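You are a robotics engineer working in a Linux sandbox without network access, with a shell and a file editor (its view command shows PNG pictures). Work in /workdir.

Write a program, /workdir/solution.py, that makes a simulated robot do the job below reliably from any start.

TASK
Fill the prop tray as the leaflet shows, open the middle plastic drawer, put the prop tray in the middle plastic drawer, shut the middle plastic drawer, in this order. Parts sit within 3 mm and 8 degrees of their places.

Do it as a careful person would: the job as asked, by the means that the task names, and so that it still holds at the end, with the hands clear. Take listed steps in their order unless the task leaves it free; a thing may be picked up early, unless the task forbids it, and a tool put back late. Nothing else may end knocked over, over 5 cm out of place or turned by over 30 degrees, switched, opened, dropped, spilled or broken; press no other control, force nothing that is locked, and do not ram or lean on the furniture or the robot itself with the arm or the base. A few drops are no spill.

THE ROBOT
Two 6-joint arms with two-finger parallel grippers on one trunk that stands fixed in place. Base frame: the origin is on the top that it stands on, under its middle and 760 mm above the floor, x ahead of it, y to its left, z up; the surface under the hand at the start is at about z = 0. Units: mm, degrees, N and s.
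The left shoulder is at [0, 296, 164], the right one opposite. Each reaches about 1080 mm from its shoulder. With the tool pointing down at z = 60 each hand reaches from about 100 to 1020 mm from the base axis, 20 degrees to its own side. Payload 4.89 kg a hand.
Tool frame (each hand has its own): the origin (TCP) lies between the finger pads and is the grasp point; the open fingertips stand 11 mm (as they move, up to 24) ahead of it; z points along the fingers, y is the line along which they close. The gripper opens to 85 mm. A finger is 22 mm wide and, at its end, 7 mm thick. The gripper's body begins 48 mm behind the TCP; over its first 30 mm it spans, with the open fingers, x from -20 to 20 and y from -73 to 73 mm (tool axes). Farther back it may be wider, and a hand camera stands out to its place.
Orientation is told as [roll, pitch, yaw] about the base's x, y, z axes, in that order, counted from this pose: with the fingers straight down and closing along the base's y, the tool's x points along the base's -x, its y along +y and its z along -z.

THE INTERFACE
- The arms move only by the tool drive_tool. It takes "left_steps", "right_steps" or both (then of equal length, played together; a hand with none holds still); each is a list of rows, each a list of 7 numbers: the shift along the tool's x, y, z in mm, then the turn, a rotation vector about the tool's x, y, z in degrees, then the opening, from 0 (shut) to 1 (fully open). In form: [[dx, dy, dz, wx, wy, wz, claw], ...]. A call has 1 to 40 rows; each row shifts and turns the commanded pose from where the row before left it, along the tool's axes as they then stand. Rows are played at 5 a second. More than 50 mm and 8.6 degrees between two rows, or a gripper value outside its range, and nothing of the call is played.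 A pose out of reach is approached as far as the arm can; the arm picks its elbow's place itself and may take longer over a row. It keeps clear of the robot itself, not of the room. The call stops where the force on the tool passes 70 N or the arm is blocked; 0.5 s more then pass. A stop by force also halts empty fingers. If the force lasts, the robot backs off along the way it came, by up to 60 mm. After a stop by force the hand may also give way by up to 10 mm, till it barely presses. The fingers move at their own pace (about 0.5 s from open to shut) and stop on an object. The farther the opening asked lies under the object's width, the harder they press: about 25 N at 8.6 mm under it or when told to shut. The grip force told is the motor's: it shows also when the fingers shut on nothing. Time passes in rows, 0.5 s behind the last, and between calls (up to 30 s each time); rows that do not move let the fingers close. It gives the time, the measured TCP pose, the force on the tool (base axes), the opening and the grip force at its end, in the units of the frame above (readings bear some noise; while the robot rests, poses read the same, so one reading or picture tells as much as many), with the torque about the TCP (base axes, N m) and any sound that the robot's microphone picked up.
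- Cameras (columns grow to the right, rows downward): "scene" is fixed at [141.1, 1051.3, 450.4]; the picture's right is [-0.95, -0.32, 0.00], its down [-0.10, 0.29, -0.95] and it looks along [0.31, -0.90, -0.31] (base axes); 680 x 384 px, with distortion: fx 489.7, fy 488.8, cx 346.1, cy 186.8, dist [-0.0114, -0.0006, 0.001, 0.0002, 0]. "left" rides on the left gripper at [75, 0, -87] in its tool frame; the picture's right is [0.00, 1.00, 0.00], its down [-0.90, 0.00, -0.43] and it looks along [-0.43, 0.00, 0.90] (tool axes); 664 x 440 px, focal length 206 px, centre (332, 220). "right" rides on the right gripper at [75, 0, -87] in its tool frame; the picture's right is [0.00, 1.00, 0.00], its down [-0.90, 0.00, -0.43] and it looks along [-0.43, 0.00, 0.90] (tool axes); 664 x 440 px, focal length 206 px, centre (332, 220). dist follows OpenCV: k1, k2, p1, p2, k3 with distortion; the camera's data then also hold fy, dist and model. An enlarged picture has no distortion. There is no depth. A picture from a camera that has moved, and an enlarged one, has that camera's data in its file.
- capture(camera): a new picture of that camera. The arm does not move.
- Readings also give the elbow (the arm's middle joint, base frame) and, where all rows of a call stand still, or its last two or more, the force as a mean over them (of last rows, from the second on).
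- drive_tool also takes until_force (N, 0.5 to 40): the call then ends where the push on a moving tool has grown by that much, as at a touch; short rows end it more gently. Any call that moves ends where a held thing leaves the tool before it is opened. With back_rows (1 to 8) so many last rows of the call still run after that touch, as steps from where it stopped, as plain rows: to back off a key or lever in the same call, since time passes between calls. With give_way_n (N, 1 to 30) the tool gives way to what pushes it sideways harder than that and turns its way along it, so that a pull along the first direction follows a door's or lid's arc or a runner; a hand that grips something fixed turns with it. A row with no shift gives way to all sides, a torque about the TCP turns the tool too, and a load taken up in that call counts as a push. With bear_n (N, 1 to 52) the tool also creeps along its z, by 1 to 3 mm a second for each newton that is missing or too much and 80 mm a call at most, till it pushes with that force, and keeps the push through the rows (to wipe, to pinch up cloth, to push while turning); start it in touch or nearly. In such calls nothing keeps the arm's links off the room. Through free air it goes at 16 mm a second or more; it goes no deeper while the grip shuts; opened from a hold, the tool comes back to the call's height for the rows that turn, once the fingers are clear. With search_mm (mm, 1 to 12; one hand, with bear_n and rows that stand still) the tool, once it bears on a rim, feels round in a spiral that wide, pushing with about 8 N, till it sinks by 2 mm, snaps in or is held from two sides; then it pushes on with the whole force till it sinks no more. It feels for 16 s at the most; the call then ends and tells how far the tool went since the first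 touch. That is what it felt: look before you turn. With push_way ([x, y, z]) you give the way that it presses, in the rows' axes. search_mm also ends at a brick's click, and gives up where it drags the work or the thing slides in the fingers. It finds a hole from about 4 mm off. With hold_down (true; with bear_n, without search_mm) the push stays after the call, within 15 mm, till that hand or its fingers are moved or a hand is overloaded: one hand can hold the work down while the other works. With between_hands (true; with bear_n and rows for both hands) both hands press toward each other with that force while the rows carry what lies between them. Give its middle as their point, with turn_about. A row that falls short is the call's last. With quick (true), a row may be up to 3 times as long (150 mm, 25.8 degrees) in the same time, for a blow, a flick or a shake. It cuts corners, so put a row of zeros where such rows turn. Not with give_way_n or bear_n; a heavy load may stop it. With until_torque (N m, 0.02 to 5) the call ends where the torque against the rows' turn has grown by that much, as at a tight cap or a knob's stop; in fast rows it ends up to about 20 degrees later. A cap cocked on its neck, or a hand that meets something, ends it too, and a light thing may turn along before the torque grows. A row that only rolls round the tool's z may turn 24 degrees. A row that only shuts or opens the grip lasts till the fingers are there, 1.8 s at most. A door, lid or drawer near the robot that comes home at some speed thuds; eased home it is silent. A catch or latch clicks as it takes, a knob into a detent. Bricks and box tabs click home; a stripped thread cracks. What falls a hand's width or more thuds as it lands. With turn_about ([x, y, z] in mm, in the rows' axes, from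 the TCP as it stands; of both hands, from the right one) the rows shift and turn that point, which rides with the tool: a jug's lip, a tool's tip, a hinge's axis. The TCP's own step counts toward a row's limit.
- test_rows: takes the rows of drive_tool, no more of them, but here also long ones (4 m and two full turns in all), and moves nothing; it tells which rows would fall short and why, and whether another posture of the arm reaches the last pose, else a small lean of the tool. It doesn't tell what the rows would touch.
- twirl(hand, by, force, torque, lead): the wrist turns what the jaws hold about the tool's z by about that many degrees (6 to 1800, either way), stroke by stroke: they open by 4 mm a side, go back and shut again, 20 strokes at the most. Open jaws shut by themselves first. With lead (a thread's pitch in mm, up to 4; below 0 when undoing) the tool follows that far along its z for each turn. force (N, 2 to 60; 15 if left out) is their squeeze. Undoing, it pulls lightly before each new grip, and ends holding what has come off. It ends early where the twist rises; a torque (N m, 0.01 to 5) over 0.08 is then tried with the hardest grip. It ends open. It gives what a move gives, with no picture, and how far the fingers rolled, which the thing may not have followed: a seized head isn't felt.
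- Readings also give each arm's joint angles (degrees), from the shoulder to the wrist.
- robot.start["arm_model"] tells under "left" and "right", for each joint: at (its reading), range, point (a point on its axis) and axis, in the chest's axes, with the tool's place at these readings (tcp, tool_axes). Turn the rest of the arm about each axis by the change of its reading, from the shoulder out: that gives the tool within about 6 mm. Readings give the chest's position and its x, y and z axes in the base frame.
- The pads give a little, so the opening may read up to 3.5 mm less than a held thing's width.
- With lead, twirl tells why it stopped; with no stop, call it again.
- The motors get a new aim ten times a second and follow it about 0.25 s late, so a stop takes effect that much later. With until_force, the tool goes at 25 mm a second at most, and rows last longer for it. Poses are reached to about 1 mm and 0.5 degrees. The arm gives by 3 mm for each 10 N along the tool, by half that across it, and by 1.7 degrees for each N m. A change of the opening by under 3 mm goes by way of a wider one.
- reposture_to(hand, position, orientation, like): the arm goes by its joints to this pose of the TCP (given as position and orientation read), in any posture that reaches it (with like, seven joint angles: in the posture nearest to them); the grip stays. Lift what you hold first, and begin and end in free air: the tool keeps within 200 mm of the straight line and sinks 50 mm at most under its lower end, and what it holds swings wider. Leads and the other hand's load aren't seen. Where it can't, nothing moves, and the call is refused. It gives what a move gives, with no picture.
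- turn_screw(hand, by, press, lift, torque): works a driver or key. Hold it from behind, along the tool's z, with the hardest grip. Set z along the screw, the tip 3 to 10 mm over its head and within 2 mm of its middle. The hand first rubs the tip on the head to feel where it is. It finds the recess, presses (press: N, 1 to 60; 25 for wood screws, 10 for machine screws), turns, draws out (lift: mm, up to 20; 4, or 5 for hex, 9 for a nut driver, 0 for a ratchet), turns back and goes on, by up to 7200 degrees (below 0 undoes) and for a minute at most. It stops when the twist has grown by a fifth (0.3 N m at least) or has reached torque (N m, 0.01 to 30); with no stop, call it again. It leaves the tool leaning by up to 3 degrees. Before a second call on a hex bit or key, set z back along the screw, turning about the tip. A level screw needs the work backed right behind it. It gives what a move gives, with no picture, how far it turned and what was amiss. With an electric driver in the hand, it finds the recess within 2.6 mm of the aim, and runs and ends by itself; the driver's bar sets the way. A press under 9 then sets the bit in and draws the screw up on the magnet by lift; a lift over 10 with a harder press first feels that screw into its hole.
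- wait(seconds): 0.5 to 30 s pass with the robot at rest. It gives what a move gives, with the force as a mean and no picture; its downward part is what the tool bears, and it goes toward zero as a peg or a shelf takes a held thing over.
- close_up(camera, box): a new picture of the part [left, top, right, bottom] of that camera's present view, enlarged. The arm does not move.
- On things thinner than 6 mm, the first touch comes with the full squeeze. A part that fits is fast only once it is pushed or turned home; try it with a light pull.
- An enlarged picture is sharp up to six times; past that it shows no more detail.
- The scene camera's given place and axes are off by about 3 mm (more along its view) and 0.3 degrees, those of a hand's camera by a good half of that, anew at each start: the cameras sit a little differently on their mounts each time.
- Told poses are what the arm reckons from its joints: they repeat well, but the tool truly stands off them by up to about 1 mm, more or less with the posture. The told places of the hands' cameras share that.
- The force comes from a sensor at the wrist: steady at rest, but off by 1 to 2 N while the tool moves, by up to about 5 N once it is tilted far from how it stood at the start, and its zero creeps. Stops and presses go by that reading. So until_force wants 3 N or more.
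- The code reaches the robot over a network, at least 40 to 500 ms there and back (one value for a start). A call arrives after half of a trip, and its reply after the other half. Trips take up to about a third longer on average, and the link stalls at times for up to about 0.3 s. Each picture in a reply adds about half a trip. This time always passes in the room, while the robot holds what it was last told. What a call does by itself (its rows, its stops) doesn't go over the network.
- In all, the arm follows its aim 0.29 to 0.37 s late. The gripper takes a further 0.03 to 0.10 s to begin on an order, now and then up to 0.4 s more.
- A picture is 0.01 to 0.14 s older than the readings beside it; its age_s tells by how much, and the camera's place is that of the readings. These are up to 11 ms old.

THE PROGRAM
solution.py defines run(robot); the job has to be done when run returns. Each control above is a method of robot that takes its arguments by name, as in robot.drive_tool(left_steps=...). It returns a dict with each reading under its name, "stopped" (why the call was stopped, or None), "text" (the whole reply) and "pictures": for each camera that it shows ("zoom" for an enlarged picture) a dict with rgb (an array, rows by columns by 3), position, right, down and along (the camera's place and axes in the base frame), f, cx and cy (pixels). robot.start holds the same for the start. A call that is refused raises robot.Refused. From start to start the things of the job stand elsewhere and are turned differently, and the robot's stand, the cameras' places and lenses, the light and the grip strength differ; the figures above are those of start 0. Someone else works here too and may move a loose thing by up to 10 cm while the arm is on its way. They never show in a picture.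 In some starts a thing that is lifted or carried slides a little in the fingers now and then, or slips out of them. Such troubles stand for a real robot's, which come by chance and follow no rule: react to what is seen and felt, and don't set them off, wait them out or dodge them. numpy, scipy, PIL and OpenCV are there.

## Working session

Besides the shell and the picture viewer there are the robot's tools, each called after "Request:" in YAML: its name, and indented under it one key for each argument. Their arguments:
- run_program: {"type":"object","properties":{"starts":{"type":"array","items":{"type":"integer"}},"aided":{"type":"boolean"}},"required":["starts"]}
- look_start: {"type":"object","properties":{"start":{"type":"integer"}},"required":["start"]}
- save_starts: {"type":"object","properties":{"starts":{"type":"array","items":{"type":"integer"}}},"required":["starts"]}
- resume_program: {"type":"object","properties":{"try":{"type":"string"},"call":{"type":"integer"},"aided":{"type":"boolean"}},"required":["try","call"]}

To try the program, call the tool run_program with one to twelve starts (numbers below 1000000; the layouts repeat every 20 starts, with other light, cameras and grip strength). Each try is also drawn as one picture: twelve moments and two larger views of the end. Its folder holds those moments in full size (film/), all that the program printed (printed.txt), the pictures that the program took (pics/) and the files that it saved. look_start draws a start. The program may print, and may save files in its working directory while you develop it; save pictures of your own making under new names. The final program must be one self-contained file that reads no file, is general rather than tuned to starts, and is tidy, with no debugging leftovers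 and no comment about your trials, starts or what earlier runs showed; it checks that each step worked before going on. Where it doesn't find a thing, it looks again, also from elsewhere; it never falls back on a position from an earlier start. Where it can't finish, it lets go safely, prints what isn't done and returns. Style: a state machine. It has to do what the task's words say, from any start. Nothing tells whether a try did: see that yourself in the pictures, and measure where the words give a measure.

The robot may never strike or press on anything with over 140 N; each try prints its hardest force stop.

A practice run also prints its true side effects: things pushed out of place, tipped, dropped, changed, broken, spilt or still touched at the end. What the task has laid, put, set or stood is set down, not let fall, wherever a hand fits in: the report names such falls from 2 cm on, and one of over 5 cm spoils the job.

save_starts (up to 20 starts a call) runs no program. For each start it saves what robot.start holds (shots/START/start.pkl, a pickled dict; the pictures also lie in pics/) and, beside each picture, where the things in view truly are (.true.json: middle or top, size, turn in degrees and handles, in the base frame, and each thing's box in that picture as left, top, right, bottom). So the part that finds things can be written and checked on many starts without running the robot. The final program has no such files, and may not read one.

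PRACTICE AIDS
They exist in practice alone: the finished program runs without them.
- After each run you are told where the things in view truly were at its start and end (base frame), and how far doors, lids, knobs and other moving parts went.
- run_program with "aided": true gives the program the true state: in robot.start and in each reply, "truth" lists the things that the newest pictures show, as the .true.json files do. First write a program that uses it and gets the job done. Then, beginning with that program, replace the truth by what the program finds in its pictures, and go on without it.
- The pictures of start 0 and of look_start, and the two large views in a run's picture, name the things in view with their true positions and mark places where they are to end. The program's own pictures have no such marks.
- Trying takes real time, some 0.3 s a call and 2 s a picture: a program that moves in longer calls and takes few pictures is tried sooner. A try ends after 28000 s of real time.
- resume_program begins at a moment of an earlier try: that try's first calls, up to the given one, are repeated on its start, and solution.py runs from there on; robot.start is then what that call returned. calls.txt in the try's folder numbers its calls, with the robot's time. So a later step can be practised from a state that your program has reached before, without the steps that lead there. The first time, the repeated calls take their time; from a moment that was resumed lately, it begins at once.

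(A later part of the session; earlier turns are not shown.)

Request:
run_program:
  starts: [8010,8011,8012,8013,8014,8015,8016,8017,8018,8019]

```text
start 8010: the program ran to its end; ended at 576 s after 287 calls; force stops 0; side effects: none; picture: runs/082_start8010/film.png
truly, at the start (base frame, mm): prop tray middle [302.0, -11.0, 28.0], turned 80.0 degrees; long divider middle [450.0, 13.0, 22.0], turned -88.0 degrees; long divider middle [495.0, 15.0, 22.0], turned -88.0 degrees; short divider middle [540.0, 16.0, 22.0], turned -88.0 degrees; toy carrot middle [378.0, -548.0, 20.0], turned 7.0 degrees; toy eggplant middle [377.0, -227.0, 16.0], turned 148.0 degrees; toy pepper middle [606.0, -292.0, 22.0], turned -115.0 degrees; toy lemon middle [510.0, -558.0, 25.0], turned -157.0 degrees; flat wooden bar middle [704.0, -5.0, 8.0], turned -13.0 degrees; coffee pod middle [468.0, -428.0, 22.0], turned 100.0 degrees; toy carrot middle [388.0, 189.0, 20.0], turned 101.0 degrees; toy eggplant middle [489.0, 183.0, 16.0], turned 18.0 degrees; toy lemon middle [278.0, 196.0, 25.0], turned 99.0 degrees; coffee pod middle [300.0, 378.0, 22.0], turned -159.0 degrees; middle plastic drawer middle [795.0, -481.0, 136.0], slid to 0.0 (shut 0.0, open 210.0); top plastic drawer middle [795.0, -481.0, 216.0], slid to 0.0 (shut 0.0, open 210.0)
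truly, at the end (base frame, mm): prop tray middle [767.0, -443.0, 150.0], turned -143.0 degrees; long divider middle [783.0, -396.0, 136.0], turned 37.0 degrees; long divider middle [817.0, -441.0, 136.0], turned 37.0 degrees; short divider middle [699.0, -458.0, 136.0], turned 37.0 degrees; toy carrot middle [378.0, -548.0, 20.0], turned 7.0 degrees; toy eggplant middle [800.0, -419.0, 142.0], turned -143.0 degrees; toy pepper middle [835.0, -464.0, 149.0], turned -143.0 degrees; toy lemon middle [510.0, -558.0, 25.0], turned -157.0 degrees; flat wooden bar middle [717.0, -480.0, 134.0], turned 37.0 degrees; coffee pod middle [750.0, -527.0, 149.0], turned -146.0 degrees; toy carrot middle [766.0, -372.0, 146.0], turned -143.0 degrees; toy eggplant middle [489.0, 183.0, 16.0], turned 18.0 degrees; toy lemon middle [682.0, -436.0, 152.0], turned -143.0 degrees; coffee pod middle [300.0, 378.0, 22.0], turned -159.0 degrees; middle plastic drawer middle [796.0, -483.0, 136.0], slid to -0.0 (shut 0.0, open 210.0); middle plastic drawer inside top [768.0, -444.0, 122.0], turned -144.0 degrees
truly, parts that move: middle plastic drawer slides from 0 (shut) to 210 (open) mm: 0 at the start, 0 to 202.2 on the way, -0 at the end; top plastic drawer slides from 0 (shut) to 210 (open) mm: 0 at the start, 0 to 0 on the way, 0 at the end
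The job is done.

start 8011: the program ran to its end; ended at 713 s after 315 calls; force stops 0; side effects: none; picture: runs/082_start8011/film.png
truly, at the start (base frame, mm): prop tray middle [279.0, -20.0, 28.0], turned -92.0 degrees; long divider middle [478.0, 64.0, 22.0], turned -96.0 degrees; long divider middle [523.0, 60.0, 22.0], turned -96.0 degrees; short divider middle [568.0, 55.0, 22.0], turned -96.0 degrees; toy carrot middle [253.0, -210.0, 20.0], turned -7.0 degrees; toy eggplant middle [246.0, -356.0, 16.0], turned 76.0 degrees; toy pepper middle [601.0, -340.0, 22.0], turned -109.0 degrees; toy lemon middle [335.0, -408.0, 25.0], turned 142.0 degrees; flat wooden bar middle [691.0, -332.0, 8.0], turned 40.0 degrees; coffee pod middle [528.0, -510.0, 22.0], turned -25.0 degrees; toy carrot middle [457.0, 193.0, 20.0], turned 168.0 degrees; toy eggplant middle [310.0, 168.0, 16.0], turned 111.0 degrees; toy lemon middle [471.0, 347.0, 25.0], turned -174.0 degrees; coffee pod middle [248.0, 280.0, 22.0], turned 103.0 degrees; middle plastic drawer middle [787.0, -511.0, 136.0], slid to 0.0 (shut 0.0, open 210.0); middle plastic drawer inside top [762.0, -471.0, 122.0], turned -148.0 degrees
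truly, at the end (base frame, mm): prop tray middle [761.0, -471.0, 150.0], turned -148.0 degrees; long divider middle [782.0, -425.0, 136.0], turned -148.0 degrees; long divider middle [812.0, -473.0, 136.0], turned -148.0 degrees; short divider middle [693.0, -480.0, 136.0], turned -149.0 degrees; toy carrot middle [253.0, -210.0, 20.0], turned -7.0 degrees; toy eggplant middle [246.0, -356.0, 16.0], turned 76.0 degrees; toy pepper middle [825.0, -499.0, 149.0], turned -149.0 degrees; toy lemon middle [335.0, -408.0, 25.0], turned 142.0 degrees; flat wooden bar middle [707.0, -504.0, 134.0], turned 32.0 degrees; coffee pod middle [737.0, -552.0, 149.0], turned -154.0 degrees; toy carrot middle [766.0, -399.0, 146.0], turned -149.0 degrees; toy eggplant middle [797.0, -449.0, 142.0], turned -148.0 degrees; toy lemon middle [676.0, -457.0, 152.0], turned -148.0 degrees; coffee pod middle [248.0, 280.0, 22.0], turned 103.0 degrees; middle plastic drawer middle [788.0, -513.0, 136.0], slid to -0.0 (shut 0.0, open 210.0); middle plastic drawer inside top [762.0, -472.0, 122.0], turned -148.0 degrees
truly, parts that move: middle plastic drawer slides from 0 (shut) to 210 (open) mm: 0 at the start, 0 to 204.6 on the way, -0 at the end; top plastic drawer slides from 0 (shut) to 210 (open) mm: 0 at the start, 0 to 0.2 on the way, 0.2 at the end
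The job is done.

start 8012: the program ran to its end; ended at 943 s after 386 calls; force stops 0; side effects: none; picture: runs/082_start8012/film.png
truly, at the start (base frame, mm): prop tray middle [203.0, -91.0, 28.0], turned -132.0 degrees; long divider middle [435.0, -10.0, 22.0], turned -91.0 degrees; long divider middle [480.0, -11.0, 22.0], turned -91.0 degrees; short divider middle [525.0, -11.0, 22.0], turned -91.0 degrees; toy carrot middle [296.0, -372.0, 20.0], turned -12.0 degrees; toy eggplant middle [214.0, -474.0, 16.0], turned 57.0 degrees; toy pepper middle [537.0, -382.0, 22.0], turned -110.0 degrees; toy lemon middle [473.0, -569.0, 25.0], turned 34.0 degrees; flat wooden bar middle [650.0, -392.0, 8.0], turned 5.0 degrees; coffee pod middle [342.0, -480.0, 22.0], turned -53.0 degrees; toy carrot middle [217.0, 201.0, 20.0], turned -159.0 degrees; toy eggplant middle [425.0, 295.0, 16.0], turned -176.0 degrees; toy lemon middle [295.0, 299.0, 25.0], turned 64.0 degrees; coffee pod middle [418.0, 129.0, 22.0], turned 89.0 degrees; middle plastic drawer middle [742.0, -487.0, 136.0], slid to 0.0 (shut 0.0, open 210.0); middle plastic drawer inside top [704.0, -457.0, 122.0], turned -128.0 degrees
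truly, at the end (base frame, mm): prop tray middle [709.0, -454.0, 150.0], turned -130.0 degrees; long divider middle [713.0, -405.0, 136.0], turned -130.0 degrees; long divider middle [757.0, -441.0, 136.0], turned -129.0 degrees; short divider middle [646.0, -486.0, 136.0], turned -129.0 degrees; toy carrot middle [690.0, -386.0, 146.0], turned -130.0 degrees; toy eggplant middle [214.0, -474.0, 16.0], turned 57.0 degrees; toy pepper middle [780.0, -461.0, 149.0], turned -130.0 degrees; toy lemon middle [473.0, -569.0, 25.0], turned 34.0 degrees; flat wooden bar middle [668.0, -504.0, 134.0], turned -130.0 degrees; coffee pod middle [342.0, -480.0, 22.0], turned -53.0 degrees; toy carrot middle [217.0, 201.0, 20.0], turned -159.0 degrees; toy eggplant middle [735.0, -424.0, 142.0], turned -130.0 degrees; toy lemon middle [624.0, -467.0, 152.0], turned 51.0 degrees; coffee pod middle [712.0, -540.0, 149.0], turned -35.0 degrees; middle plastic drawer middle [746.0, -487.0, 136.0], slid to -0.0 (shut 0.0, open 210.0); middle plastic drawer inside top [709.0, -457.0, 122.0], turned -129.0 degrees
truly, parts that move: middle plastic drawer slides from 0 (shut) to 210 (open) mm: 0 at the start, 0 to 203.1 on the way, -0 at the end; top plastic drawer slides from 0 (shut) to 210 (open) mm: 0 at the start, 0 to 0.3 on the way, 0.3 at the end
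PLACE: the long divider has slipped out
PICK: no wooden bar is in sight and in reach
The job is done.

start 8013: the program ran to its end; ended at 607 s after 289 calls; force stops 0; side effects: none; picture: runs/082_start8013/film.png
truly, at the start (base frame, mm): prop tray middle [292.0, 12.0, 28.0], turned -77.0 degrees; long divider middle [457.0, 72.0, 22.0], turned -88.0 degrees; long divider middle [502.0, 73.0, 22.0], turned -88.0 degrees; short divider middle [547.0, 74.0, 22.0], turned -88.0 degrees; toy carrot middle [251.0, -402.0, 20.0], turned -12.0 degrees; toy eggplant middle [269.0, -196.0, 16.0], turned -11.0 degrees; toy pepper middle [584.0, -301.0, 22.0], turned -95.0 degrees; toy lemon middle [355.0, -452.0, 25.0], turned 92.0 degrees; flat wooden bar middle [677.0, -235.0, 8.0], turned -135.0 degrees; coffee pod middle [476.0, -522.0, 22.0], turned 102.0 degrees; toy carrot middle [469.0, 357.0, 20.0], turned -172.0 degrees; toy eggplant middle [272.0, 220.0, 16.0], turned 24.0 degrees; toy lemon middle [375.0, 500.0, 25.0], turned -32.0 degrees; coffee pod middle [353.0, 318.0, 22.0], turned 66.0 degrees; middle plastic drawer middle [721.0, -554.0, 136.0], slid to 0.0 (shut 0.0, open 210.0); middle plastic drawer inside top [703.0, -509.0, 122.0], turned -158.0 degrees
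truly, at the end (base frame, mm): prop tray middle [702.0, -507.0, 150.0], turned -158.0 degrees; long divider middle [730.0, -466.0, 136.0], turned -158.0 degrees; long divider middle [751.0, -518.0, 136.0], turned -158.0 degrees; short divider middle [632.0, -505.0, 136.0], turned -158.0 degrees; toy carrot middle [251.0, -402.0, 20.0], turned -12.0 degrees; toy eggplant middle [740.0, -492.0, 142.0], turned -157.0 degrees; toy pepper middle [761.0, -546.0, 149.0], turned -158.0 degrees; toy lemon middle [621.0, -480.0, 152.0], turned 21.0 degrees; flat wooden bar middle [642.0, -531.0, 134.0], turned -159.0 degrees; coffee pod middle [476.0, -522.0, 22.0], turned 102.0 degrees; toy carrot middle [718.0, -439.0, 146.0], turned -158.0 degrees; toy eggplant middle [272.0, 220.0, 16.0], turned 24.0 degrees; toy lemon middle [375.0, 500.0, 25.0], turned -32.0 degrees; coffee pod middle [665.0, -585.0, 149.0], turned -68.0 degrees; middle plastic drawer middle [721.0, -554.0, 136.0], slid to 0.0 (shut 0.0, open 210.0); middle plastic drawer inside top [703.0, -510.0, 122.0], turned -158.0 degrees
truly, parts that move: middle plastic drawer slides from 0 (shut) to 210 (open) mm: 0 at the start, 0 to 204 on the way, 0 at the end
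The job is done.

start 8014: the program ran to its end; ended at 576 s after 278 calls; force stops 0; side effects: none; picture: runs/082_start8014/film.png
truly, at the start (base frame, mm): prop tray middle [252.0, -18.0, 28.0], turned 37.0 degrees; long divider middle [460.0, 81.0, 22.0], turned -109.0 degrees; long divider middle [503.0, 67.0, 22.0], turned -109.0 degrees; short divider middle [545.0, 52.0, 22.0], turned -109.0 degrees; toy carrot middle [356.0, -426.0, 20.0], turned 81.0 degrees; toy eggplant middle [252.0, -226.0, 16.0], turned -159.0 degrees; toy pepper middle [614.0, -199.0, 22.0], turned 149.0 degrees; toy lemon middle [446.0, -481.0, 25.0], turned 31.0 degrees; flat wooden bar middle [574.0, -368.0, 8.0], turned -54.0 degrees; coffee pod middle [320.0, -311.0, 22.0], turned 152.0 degrees; toy carrot middle [327.0, 330.0, 20.0], turned 115.0 degrees; toy eggplant middle [261.0, 205.0, 16.0], turned 134.0 degrees; toy lemon middle [475.0, 217.0, 25.0], turned -150.0 degrees; coffee pod middle [408.0, 370.0, 22.0], turned -3.0 degrees; middle plastic drawer middle [802.0, -483.0, 136.0], slid to 0.0 (shut 0.0, open 210.0); middle plastic drawer inside top [761.0, -458.0, 122.0], turned -122.0 degrees
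truly, at the end (base frame, mm): prop tray middle [760.0, -457.0, 150.0], turned -121.0 degrees; long divider middle [757.0, -407.0, 136.0], turned 59.0 degrees; long divider middle [806.0, -436.0, 136.0], turned 59.0 degrees; short divider middle [703.0, -496.0, 136.0], turned 59.0 degrees; toy carrot middle [733.0, -392.0, 146.0], turned -121.0 degrees; toy eggplant middle [780.0, -421.0, 142.0], turned -121.0 degrees; toy pepper middle [831.0, -452.0, 149.0], turned -121.0 degrees; toy lemon middle [678.0, -482.0, 152.0], turned 58.0 degrees; flat wooden bar middle [727.0, -511.0, 134.0], turned -121.0 degrees; coffee pod middle [320.0, -311.0, 22.0], turned 152.0 degrees; toy carrot middle [327.0, 330.0, 20.0], turned 115.0 degrees; toy eggplant middle [261.0, 205.0, 16.0], turned 134.0 degrees; toy lemon middle [475.0, 217.0, 25.0], turned -150.0 degrees; coffee pod middle [775.0, -541.0, 149.0], turned 131.0 degrees; middle plastic drawer middle [803.0, -483.0, 136.0], slid to -0.0 (shut 0.0, open 210.0); middle plastic drawer inside top [762.0, -458.0, 122.0], turned -122.0 degrees
truly, parts that move: middle plastic drawer slides from 0 (shut) to 210 (open) mm: 0 at the start, 0 to 204 on the way, -0 at the end
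The job is done.

start 8015: the program ran to its end; ended at 600 s after 286 calls; force stops 0; side effects: none; picture: runs/082_start8015/film.png
truly, at the start (base frame, mm): prop tray middle [290.0, 10.0, 28.0], turned -90.0 degrees; long divider middle [417.0, 61.0, 22.0], turned -89.0 degrees; long divider middle [462.0, 62.0, 22.0], turned -89.0 degrees; short divider middle [507.0, 62.0, 22.0], turned -89.0 degrees; toy carrot middle [322.0, -243.0, 20.0], turned 65.0 degrees; toy eggplant middle [213.0, -154.0, 16.0], turned 157.0 degrees; toy pepper middle [440.0, -419.0, 22.0], turned 160.0 degrees; toy lemon middle [315.0, -402.0, 25.0], turned 54.0 degrees; flat wooden bar middle [556.0, -168.0, 8.0], turned 164.0 degrees; coffee pod middle [198.0, -329.0, 22.0], turned -122.0 degrees; toy carrot middle [407.0, 268.0, 20.0], turned 176.0 degrees; toy eggplant middle [239.0, 177.0, 16.0], turned -132.0 degrees; toy lemon middle [282.0, 315.0, 25.0], turned -87.0 degrees; coffee pod middle [372.0, 471.0, 22.0], turned 112.0 degrees; middle plastic drawer middle [756.0, -485.0, 136.0], slid to 0.0 (shut 0.0, open 210.0); top plastic drawer middle [756.0, -485.0, 216.0], slid to 0.0 (shut 0.0, open 210.0)
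truly, at the end (base frame, mm): prop tray middle [725.0, -447.0, 150.0], turned -140.0 degrees; long divider middle [739.0, -400.0, 136.0], turned -140.0 degrees; long divider middle [775.0, -443.0, 136.0], turned -141.0 degrees; short divider middle [658.0, -466.0, 136.0], turned -140.0 degrees; toy carrot middle [322.0, -243.0, 20.0], turned 65.0 degrees; toy eggplant middle [213.0, -154.0, 16.0], turned 157.0 degrees; toy pepper middle [793.0, -465.0, 149.0], turned -140.0 degrees; toy lemon middle [639.0, -445.0, 152.0], turned 40.0 degrees; flat wooden bar middle [677.0, -488.0, 134.0], turned 39.0 degrees; coffee pod middle [198.0, -329.0, 22.0], turned -122.0 degrees; toy carrot middle [721.0, -377.0, 146.0], turned -140.0 degrees; toy eggplant middle [758.0, -421.0, 142.0], turned -140.0 degrees; toy lemon middle [282.0, 315.0, 25.0], turned -87.0 degrees; coffee pod middle [713.0, -532.0, 149.0], turned -45.0 degrees; middle plastic drawer middle [757.0, -486.0, 136.0], slid to -0.0 (shut 0.0, open 210.0); middle plastic drawer inside top [726.0, -449.0, 122.0], turned -141.0 degrees
truly, parts that move: middle plastic drawer slides from 0 (shut) to 210 (open) mm: 0 at the start, 0 to 204.3 on the way, -0 at the end; top plastic drawer slides from 0 (shut) to 210 (open) mm: 0 at the start, 0 to 0 on the way, 0 at the end
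The job is done.

start 8016: the program ran to its end; ended at 724 s after 294 calls; force stops 0; side effects: none; picture: runs/082_start8016/film.png
truly, at the start (base frame, mm): prop tray middle [273.0, 33.0, 28.0], turned 112.0 degrees; long divider middle [464.0, 71.0, 22.0], turned -86.0 degrees; long divider middle [509.0, 74.0, 22.0], turned -86.0 degrees; short divider middle [553.0, 76.0, 22.0], turned -86.0 degrees; toy carrot middle [265.0, -420.0, 20.0], turned -137.0 degrees; toy eggplant middle [287.0, -186.0, 16.0], turned 161.0 degrees; toy pepper middle [586.0, -343.0, 22.0], turned -88.0 degrees; toy lemon middle [399.0, -413.0, 25.0], turned 51.0 degrees; flat wooden bar middle [369.0, -309.0, 8.0], turned -3.0 degrees; coffee pod middle [506.0, -486.0, 22.0], turned -95.0 degrees; toy carrot middle [296.0, 332.0, 20.0], turned -31.0 degrees; toy eggplant middle [512.0, 222.0, 16.0], turned -176.0 degrees; toy lemon middle [454.0, 319.0, 25.0], turned 70.0 degrees; coffee pod middle [514.0, 443.0, 22.0], turned -161.0 degrees; middle plastic drawer middle [778.0, -523.0, 136.0], slid to 0.0 (shut 0.0, open 210.0); middle plastic drawer inside top [753.0, -482.0, 122.0], turned -149.0 degrees
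truly, at the end (base frame, mm): prop tray middle [752.0, -481.0, 150.0], turned -149.0 degrees; long divider middle [772.0, -435.0, 136.0], turned 31.0 degrees; long divider middle [802.0, -484.0, 136.0], turned 31.0 degrees; short divider middle [682.0, -490.0, 136.0], turned 31.0 degrees; toy carrot middle [265.0, -420.0, 20.0], turned -137.0 degrees; toy eggplant middle [287.0, -186.0, 16.0], turned 161.0 degrees; toy pepper middle [818.0, -509.0, 149.0], turned -149.0 degrees; toy lemon middle [399.0, -413.0, 25.0], turned 51.0 degrees; flat wooden bar middle [699.0, -515.0, 134.0], turned 30.0 degrees; coffee pod middle [506.0, -486.0, 22.0], turned -95.0 degrees; toy carrot middle [758.0, -411.0, 146.0], turned -149.0 degrees; toy eggplant middle [787.0, -460.0, 142.0], turned -149.0 degrees; toy lemon middle [669.0, -466.0, 152.0], turned -150.0 degrees; coffee pod middle [727.0, -564.0, 149.0], turned -78.0 degrees; middle plastic drawer middle [778.0, -524.0, 136.0], slid to -0.0 (shut 0.0, open 210.0); middle plastic drawer inside top [753.0, -483.0, 122.0], turned -149.0 degrees
truly, parts that move: middle plastic drawer slides from 0 (shut) to 210 (open) mm: 0 at the start, 0 to 203.7 on the way, -0 at the end; top plastic drawer slides from 0 (shut) to 210 (open) mm: 0.2 at the start, 0.2 to 0.2 on the way, 0.2 at the end
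The job is done.

start 8017: the program ran to its end; ended at 771 s after 338 calls; force stops 0; side effects: none; picture: runs/082_start8017/film.png
truly, at the start (base frame, mm): prop tray middle [289.0, -6.0, 28.0], turned -89.0 degrees; long divider middle [456.0, 68.0, 22.0], turned -94.0 degrees; long divider middle [501.0, 64.0, 22.0], turned -94.0 degrees; short divider middle [546.0, 61.0, 22.0], turned -94.0 degrees; toy carrot middle [450.0, -479.0, 20.0], turned -148.0 degrees; toy eggplant middle [350.0, -237.0, 16.0], turned -10.0 degrees; toy pepper middle [618.0, -384.0, 22.0], turned -102.0 degrees; toy lemon middle [268.0, -470.0, 25.0], turned 69.0 degrees; flat wooden bar middle [666.0, -233.0, 8.0], turned 29.0 degrees; coffee pod middle [489.0, -50.0, 22.0], turned -86.0 degrees; toy carrot middle [305.0, 205.0, 20.0], turned -168.0 degrees; toy eggplant middle [473.0, 298.0, 16.0], turned 37.0 degrees; toy lemon middle [344.0, 436.0, 25.0], turned 165.0 degrees; coffee pod middle [329.0, 344.0, 22.0], turned 102.0 degrees; middle plastic drawer middle [803.0, -501.0, 136.0], slid to 0.0 (shut 0.0, open 210.0); middle plastic drawer inside top [766.0, -471.0, 122.0], turned -130.0 degrees
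truly, at the end (base frame, mm): prop tray middle [764.0, -470.0, 150.0], turned -130.0 degrees; long divider middle [768.0, -420.0, 136.0], turned -130.0 degrees; long divider middle [813.0, -457.0, 136.0], turned -129.0 degrees; short divider middle [702.0, -501.0, 136.0], turned -130.0 degrees; toy carrot middle [450.0, -479.0, 20.0], turned -148.0 degrees; toy eggplant middle [350.0, -237.0, 16.0], turned -10.0 degrees; toy pepper middle [834.0, -477.0, 149.0], turned -129.0 degrees; toy lemon middle [679.0, -484.0, 152.0], turned 51.0 degrees; flat wooden bar middle [723.0, -520.0, 134.0], turned 51.0 degrees; coffee pod middle [768.0, -556.0, 149.0], turned -177.0 degrees; toy carrot middle [746.0, -403.0, 146.0], turned -130.0 degrees; toy eggplant middle [790.0, -438.0, 142.0], turned -129.0 degrees; toy lemon middle [344.0, 436.0, 25.0], turned 165.0 degrees; coffee pod middle [329.0, 344.0, 22.0], turned 102.0 degrees; middle plastic drawer middle [803.0, -502.0, 136.0], slid to -0.0 (shut 0.0, open 210.0); middle plastic drawer inside top [766.0, -472.0, 122.0], turned -129.0 degrees
truly, parts that move: middle plastic drawer slides from 0 (shut) to 210 (open) mm: 0 at the start, 0 to 204.5 on the way, -0 at the end
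PLACE: stopped in row 1 (right hand): the held thing left the tool
PICK: the short divider has slipped out
PICK: the lemon is not where it was
The job is done.

start 8018: the program ran to its end; ended at 554 s after 260 calls; force stops 0; side effects: none; picture: runs/082_start8018/film.png
truly, at the start (base frame, mm): prop tray middle [291.0, 43.0, 28.0], turned 162.0 degrees; long divider middle [463.0, 77.0, 22.0], turned -88.0 degrees; long divider middle [508.0, 78.0, 22.0], turned -88.0 degrees; short divider middle [553.0, 79.0, 22.0], turned -88.0 degrees; toy carrot middle [350.0, -237.0, 20.0], turned -166.0 degrees; toy eggplant middle [242.0, -142.0, 16.0], turned -37.0 degrees; toy pepper middle [587.0, -243.0, 22.0], turned -90.0 degrees; toy lemon middle [333.0, -425.0, 25.0], turned -75.0 degrees; flat wooden bar middle [724.0, 12.0, 8.0], turned -2.0 degrees; coffee pod middle [466.0, -393.0, 22.0], turned -166.0 degrees; toy carrot middle [527.0, 243.0, 20.0], turned 96.0 degrees; toy eggplant middle [306.0, 319.0, 16.0], turned 155.0 degrees; toy lemon middle [377.0, 411.0, 25.0], turned 16.0 degrees; coffee pod middle [414.0, 331.0, 22.0], turned -154.0 degrees; middle plastic drawer middle [795.0, -506.0, 136.0], slid to 0.0 (shut 0.0, open 210.0); middle plastic drawer inside top [768.0, -466.0, 122.0], turned -146.0 degrees
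truly, at the end (base frame, mm): prop tray middle [768.0, -465.0, 150.0], turned -146.0 degrees; long divider middle [786.0, -419.0, 136.0], turned 34.0 degrees; long divider middle [818.0, -466.0, 136.0], turned 34.0 degrees; short divider middle [698.0, -477.0, 136.0], turned 34.0 degrees; toy carrot middle [350.0, -237.0, 20.0], turned -166.0 degrees; toy eggplant middle [802.0, -442.0, 142.0], turned -147.0 degrees; toy pepper middle [835.0, -490.0, 149.0], turned -146.0 degrees; toy lemon middle [333.0, -425.0, 25.0], turned -75.0 degrees; flat wooden bar middle [714.0, -502.0, 134.0], turned 34.0 degrees; coffee pod middle [466.0, -393.0, 22.0], turned -166.0 degrees; toy carrot middle [770.0, -394.0, 146.0], turned -146.0 degrees; toy eggplant middle [306.0, 319.0, 16.0], turned 155.0 degrees; toy lemon middle [684.0, -454.0, 152.0], turned 36.0 degrees; coffee pod middle [746.0, -549.0, 149.0], turned -171.0 degrees; middle plastic drawer middle [795.0, -507.0, 136.0], slid to -0.0 (shut 0.0, open 210.0); middle plastic drawer inside top [769.0, -467.0, 122.0], turned -146.0 degrees
truly, parts that move: middle plastic drawer slides from 0 (shut) to 210 (open) mm: 0 at the start, 0 to 203 on the way, -0 at the end
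The job is done.

start 8019: the program ran to its end; ended at 747 s after 363 calls; force stops 0; side effects: none; picture: runs/082_start8019/film.png
truly, at the start (base frame, mm): prop tray middle [313.0, -57.0, 28.0], turned -5.0 degrees; long divider middle [478.0, 26.0, 22.0], turned -93.0 degrees; long divider middle [523.0, 23.0, 22.0], turned -93.0 degrees; short divider middle [568.0, 21.0, 22.0], turned -93.0 degrees; toy carrot middle [428.0, -469.0, 20.0], turned -2.0 degrees; toy eggplant middle [304.0, -347.0, 16.0], turned -23.0 degrees; toy pepper middle [659.0, -359.0, 22.0], turned -139.0 degrees; toy lemon middle [319.0, -483.0, 25.0], turned 102.0 degrees; flat wooden bar middle [708.0, 66.0, 8.0], turned -112.0 degrees; coffee pod middle [587.0, -232.0, 22.0], turned 86.0 degrees; toy carrot middle [424.0, 256.0, 20.0], turned 64.0 degrees; toy eggplant middle [458.0, 141.0, 16.0], turned 168.0 degrees; toy lemon middle [343.0, 131.0, 25.0], turned -87.0 degrees; coffee pod middle [248.0, 117.0, 22.0], turned -10.0 degrees; middle plastic drawer middle [795.0, -528.0, 136.0], slid to 0.0 (shut 0.0, open 210.0); middle plastic drawer inside top [766.0, -490.0, 122.0], turned -142.0 degrees
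truly, at the end (base frame, mm): prop tray middle [766.0, -492.0, 150.0], turned -142.0 degrees; long divider middle [780.0, -444.0, 136.0], turned -142.0 degrees; long divider middle [816.0, -489.0, 136.0], turned -142.0 degrees; short divider middle [698.0, -509.0, 136.0], turned 38.0 degrees; toy carrot middle [428.0, -469.0, 20.0], turned -2.0 degrees; toy eggplant middle [304.0, -347.0, 16.0], turned -23.0 degrees; toy pepper middle [833.0, -512.0, 149.0], turned -144.0 degrees; toy lemon middle [319.0, -483.0, 25.0], turned 102.0 degrees; flat wooden bar middle [715.0, -531.0, 134.0], turned 38.0 degrees; coffee pod middle [750.0, -576.0, 149.0], turned -6.0 degrees; toy carrot middle [764.0, -420.0, 146.0], turned -142.0 degrees; toy eggplant middle [798.0, -465.0, 142.0], turned -142.0 degrees; toy lemon middle [680.0, -488.0, 152.0], turned -142.0 degrees; coffee pod middle [248.0, 117.0, 22.0], turned -10.0 degrees; middle plastic drawer middle [796.0, -530.0, 136.0], slid to -0.0 (shut 0.0, open 210.0); middle plastic drawer inside top [767.0, -493.0, 122.0], turned -142.0 degrees
truly, parts that move: middle plastic drawer slides from 0 (shut) to 210 (open) mm: 0 at the start, 0 to 203.3 on the way, -0 at the end
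PLACE: stopped in row 8 (right hand): the held thing left the tool
STOW: stopped in row 13 (right hand): the held thing left the tool
The job is done.
```

```bash
cd /workdir && python3 chk.py "8010 767 -443 -143; L 783 -396 37; L 817 -441 37; S 699 -458 37; C 766 -372 -143; E 800 -419 -143; P 835 -464 -143; M 682 -436 -143; B 717 -480 37; O 750 -527 0" "8011 761 -471 -148; L 782 -425 -148; L 812 -473 -148; S 693 -480 -149; C 766 -399 -149; E 797 -449 -148; P 825 -499 -149; M 676 -457 -148; B 707 -504 32; O 737 -552 0" "8012 709 -454 -130; L 713 -405 -130; L 757 -441 -129; S 646 -486 -129; C 690 -386 -130; E 735 -424 -130; P 780 -461 -130; M 624 -467 51; B 668 -504 -130; O 712 -540 0" "8013 702 -507 -158; L 730 -466 -158; L 751 -518 -158; S 632 -505 -158; C 718 -439 -158; E 740 -492 -157; P 761 -546 -158; M 621 -480 21; B 642 -531 -159; O 665 -585 0" "8014 760 -457 -121; L 757 -407 59; L 806 -436 59; S 703 -496 59; C 733 -392 -121; E 780 -421 -121; P 831 -452 -121; M 678 -482 58; B 727 -511 -121; O 775 -541 0" "8015 725 -447 -140; L 739 -400 -140; L 775 -443 -141; S 658 -466 -140; C 721 -377 -140; E 758 -421 -140; P 793 -465 -140; M 639 -445 40; B 677 -488 39; O 713 -532 0" "8016 752 -481 -149; L 772 -435 31; L 802 -484 31; S 682 -490 31; C 758 -411 -149; E 787 -460 -149; P 818 -509 -149; M 669 -466 -150; B 699 -515 30; O 727 -564 0" "8017 764 -470 -130; L 768 -420 -130; L 813 -457 -129; S 702 -501 -130; C 746 -403 -130; E 790 -438 -129; P 834 -477 -129; M 679 -484 51; B 723 -520 51; O 768 -556 0" "8018 768 -465 -146; L 786 -419 34; L 818 -466 34; S 698 -477 34; C 770 -394 -146; E 802 -442 -147; P 835 -490 -146; M 684 -454 36; B 714 -502 34; O 746 -549 0" "8019 766 -492 -142; L 780 -444 -142; L 816 -489 -142; S 698 -509 38; C 764 -420 -142; E 798 -465 -142; P 833 -512 -144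; M 680 -488 -142; B 715 -531 38; O 750 -576 0"; cmp solution.py dev/final_081.py && echo same; cat chk.py
```

```text
8010 9 max 1.9 mm 0 deg | L0.9 L0.3 S0.7 C1.0 E0.7 P0.7 M0.9 B1.9 O0.8
8011 9 max 1.8 mm 1 deg | L1.5 L1.2 S1.6 C1.6 E1.3 P1.6 M1.0 B1.0 O1.8
8012 9 max 1.5 mm 1 deg | L1.0 L0.4 S1.5 C1.3 E1.5 P1.5 M1.0 B1.0 O0.1
8013 9 max 2.4 mm 1 deg | L1.3 L0.4 S0.7 C0.9 E0.4 P1.1 M2.4 B0.7 O1.0
8014 9 max 1.5 mm 1 deg | L0.6 L0.7 S1.2 C1.3 E1.4 P0.7 M0.4 B0.9 O1.5
8015 9 max 1.8 mm 1 deg | L1.8 L0.3 S0.5 C1.7 E1.6 P0.5 M1.0 B1.0 O0.3
8016 9 max 2.1 mm 1 deg | L0.4 L0.6 S0.8 C0.7 E0.2 P1.2 M2.1 B2.1 O0.7
8017 9 max 2.0 mm 1 deg | L0.3 L0.6 S1.3 C1.5 E0.7 P1.5 M2.0 B1.0 O1.0
8018 9 max 1.6 mm 2 deg | L0.8 L0.1 S0.8 C0.4 E0.1 P0.8 M1.6 B1.5 O1.2
8019 9 max 2.0 mm 2 deg | L0.6 L0.5 S0.3 C1.8 E1.8 P0.8 M2.0 B0.7 O1.3
same
# chk.py "trayx trayy yaw; L x y yaw; L ..; S ..; C ..; E ..; P ..; M(lemon) ..; B ..; O(pod) .."
import sys,numpy as np
P={'L':[(-41,28.8),(-41,-28.8)],'S':[(64,-28.8)],'E':[(-41,0)],'P':[(-41,57.6)],'C':[(-41,-57.6)],'B':[(64,0)],'O':[(64,57.6)],'M':[(64,-57.6)]}
PER={'L':180,'S':180,'B':180,'M':180,'O':1}
for line in sys.argv[1:]:
    it=[s.split() for s in line.split(';')]; name=it[0][0]; x,y,a=map(float,it[0][1:]); r=np.radians(a); R=np.array([[np.cos(r),np.sin(r)],[-np.sin(r),np.cos(r)]]); o=[]
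    for k,px,py,pa in it[1:]:
        p=R@(float(px)-x,float(py)-y); per=PER.get(k,360)
        o.append((k,min(np.hypot(*(p-q)) for q in P[k]),(float(pa)-a+per/2)%per-per/2))
    print(name,len(o),'max %.1f mm %.0f deg |'%(max(v[1] for v in o),max(abs(v[2]) for v in o)),*['%s%.1f'%v[:2] for v in o])
```

```bash
cd /workdir && python3 -m py_compile solution.py && wc -l solution.py && grep -nE "open\(|pickle|np\.load|imread|truth|print\(|import " solution.py; sed -n 1,60p solution.py; ls
```

```text
2154 solution.py
5:import functools
6:import itertools
7:from dataclasses import dataclass, replace
8:from enum import Enum, auto
10:import cv2
11:import numpy as np
12:from scipy import ndimage
13:from scipy.spatial import ConvexHull
14:from scipy.spatial.transform import Rotation
1282:                print(f"{state.name}: {str(trouble).split(';')[0]}")
1294:        print("Not done: " + "; ".join(undone) if undone else "The job is done.")
"""Fill the prop tray as the leaflet shows and put it away in the middle drawer.

Units are mm, degrees, N and s.  A pose is a 4 x 4 matrix in the robot's base frame.
"""
import functools
import itertools
from dataclasses import dataclass, replace
from enum import Enum, auto

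import cv2
import numpy as np
from scipy import ndimage
from scipy.spatial import ConvexHull
from scipy.spatial.transform import Rotation

HANDS = ("left", "right")
OTHER = {"left": "right", "right": "left"}
SIDE = {"left": 1, "right": -1}
UP = np.array([0.0, 0.0, 1.0])


class Trouble(Exception):
    """A step did not work out."""


# ---------------------------------------------------------------- poses

def shift(x=0.0, y=0.0, z=0.0):
    pose = np.eye(4)
    pose[:3, 3] = x, y, z
    return pose


def turn(x=0.0, y=0.0, z=0.0):
    """The pose of a rotation vector."""
    pose = np.eye(4)
    pose[:3, :3] = cv2.Rodrigues(np.radians([x, y, z]))[0]
    return pose


def flat(x, y, yaw, z=0.0):
    return shift(x, y, z) @ turn(z=yaw)


def inverse(pose):
    return np.linalg.inv(pose)


def apply(pose, points):
    return np.asarray(points, float) @ pose[:3, :3].T + pose[:3, 3]


def yaw_of(pose):
    return float(np.degrees(np.arctan2(pose[1, 0], pose[0, 0])))


def rotation_of(pose):
    return Rotation.from_matrix(pose[:3, :3]).as_rotvec(degrees=True)


__pycache__
build.sh
chk.py
cmp.py
dev
fin.py
held.py
inhand.py
intray.py
last.py
lg.sh
mont.py
pics
roll.py
runs
shots
slides.py
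solution.py
src
st.sh
start0
summ.py
sv.py
tl.py
trayerr.py
v
```

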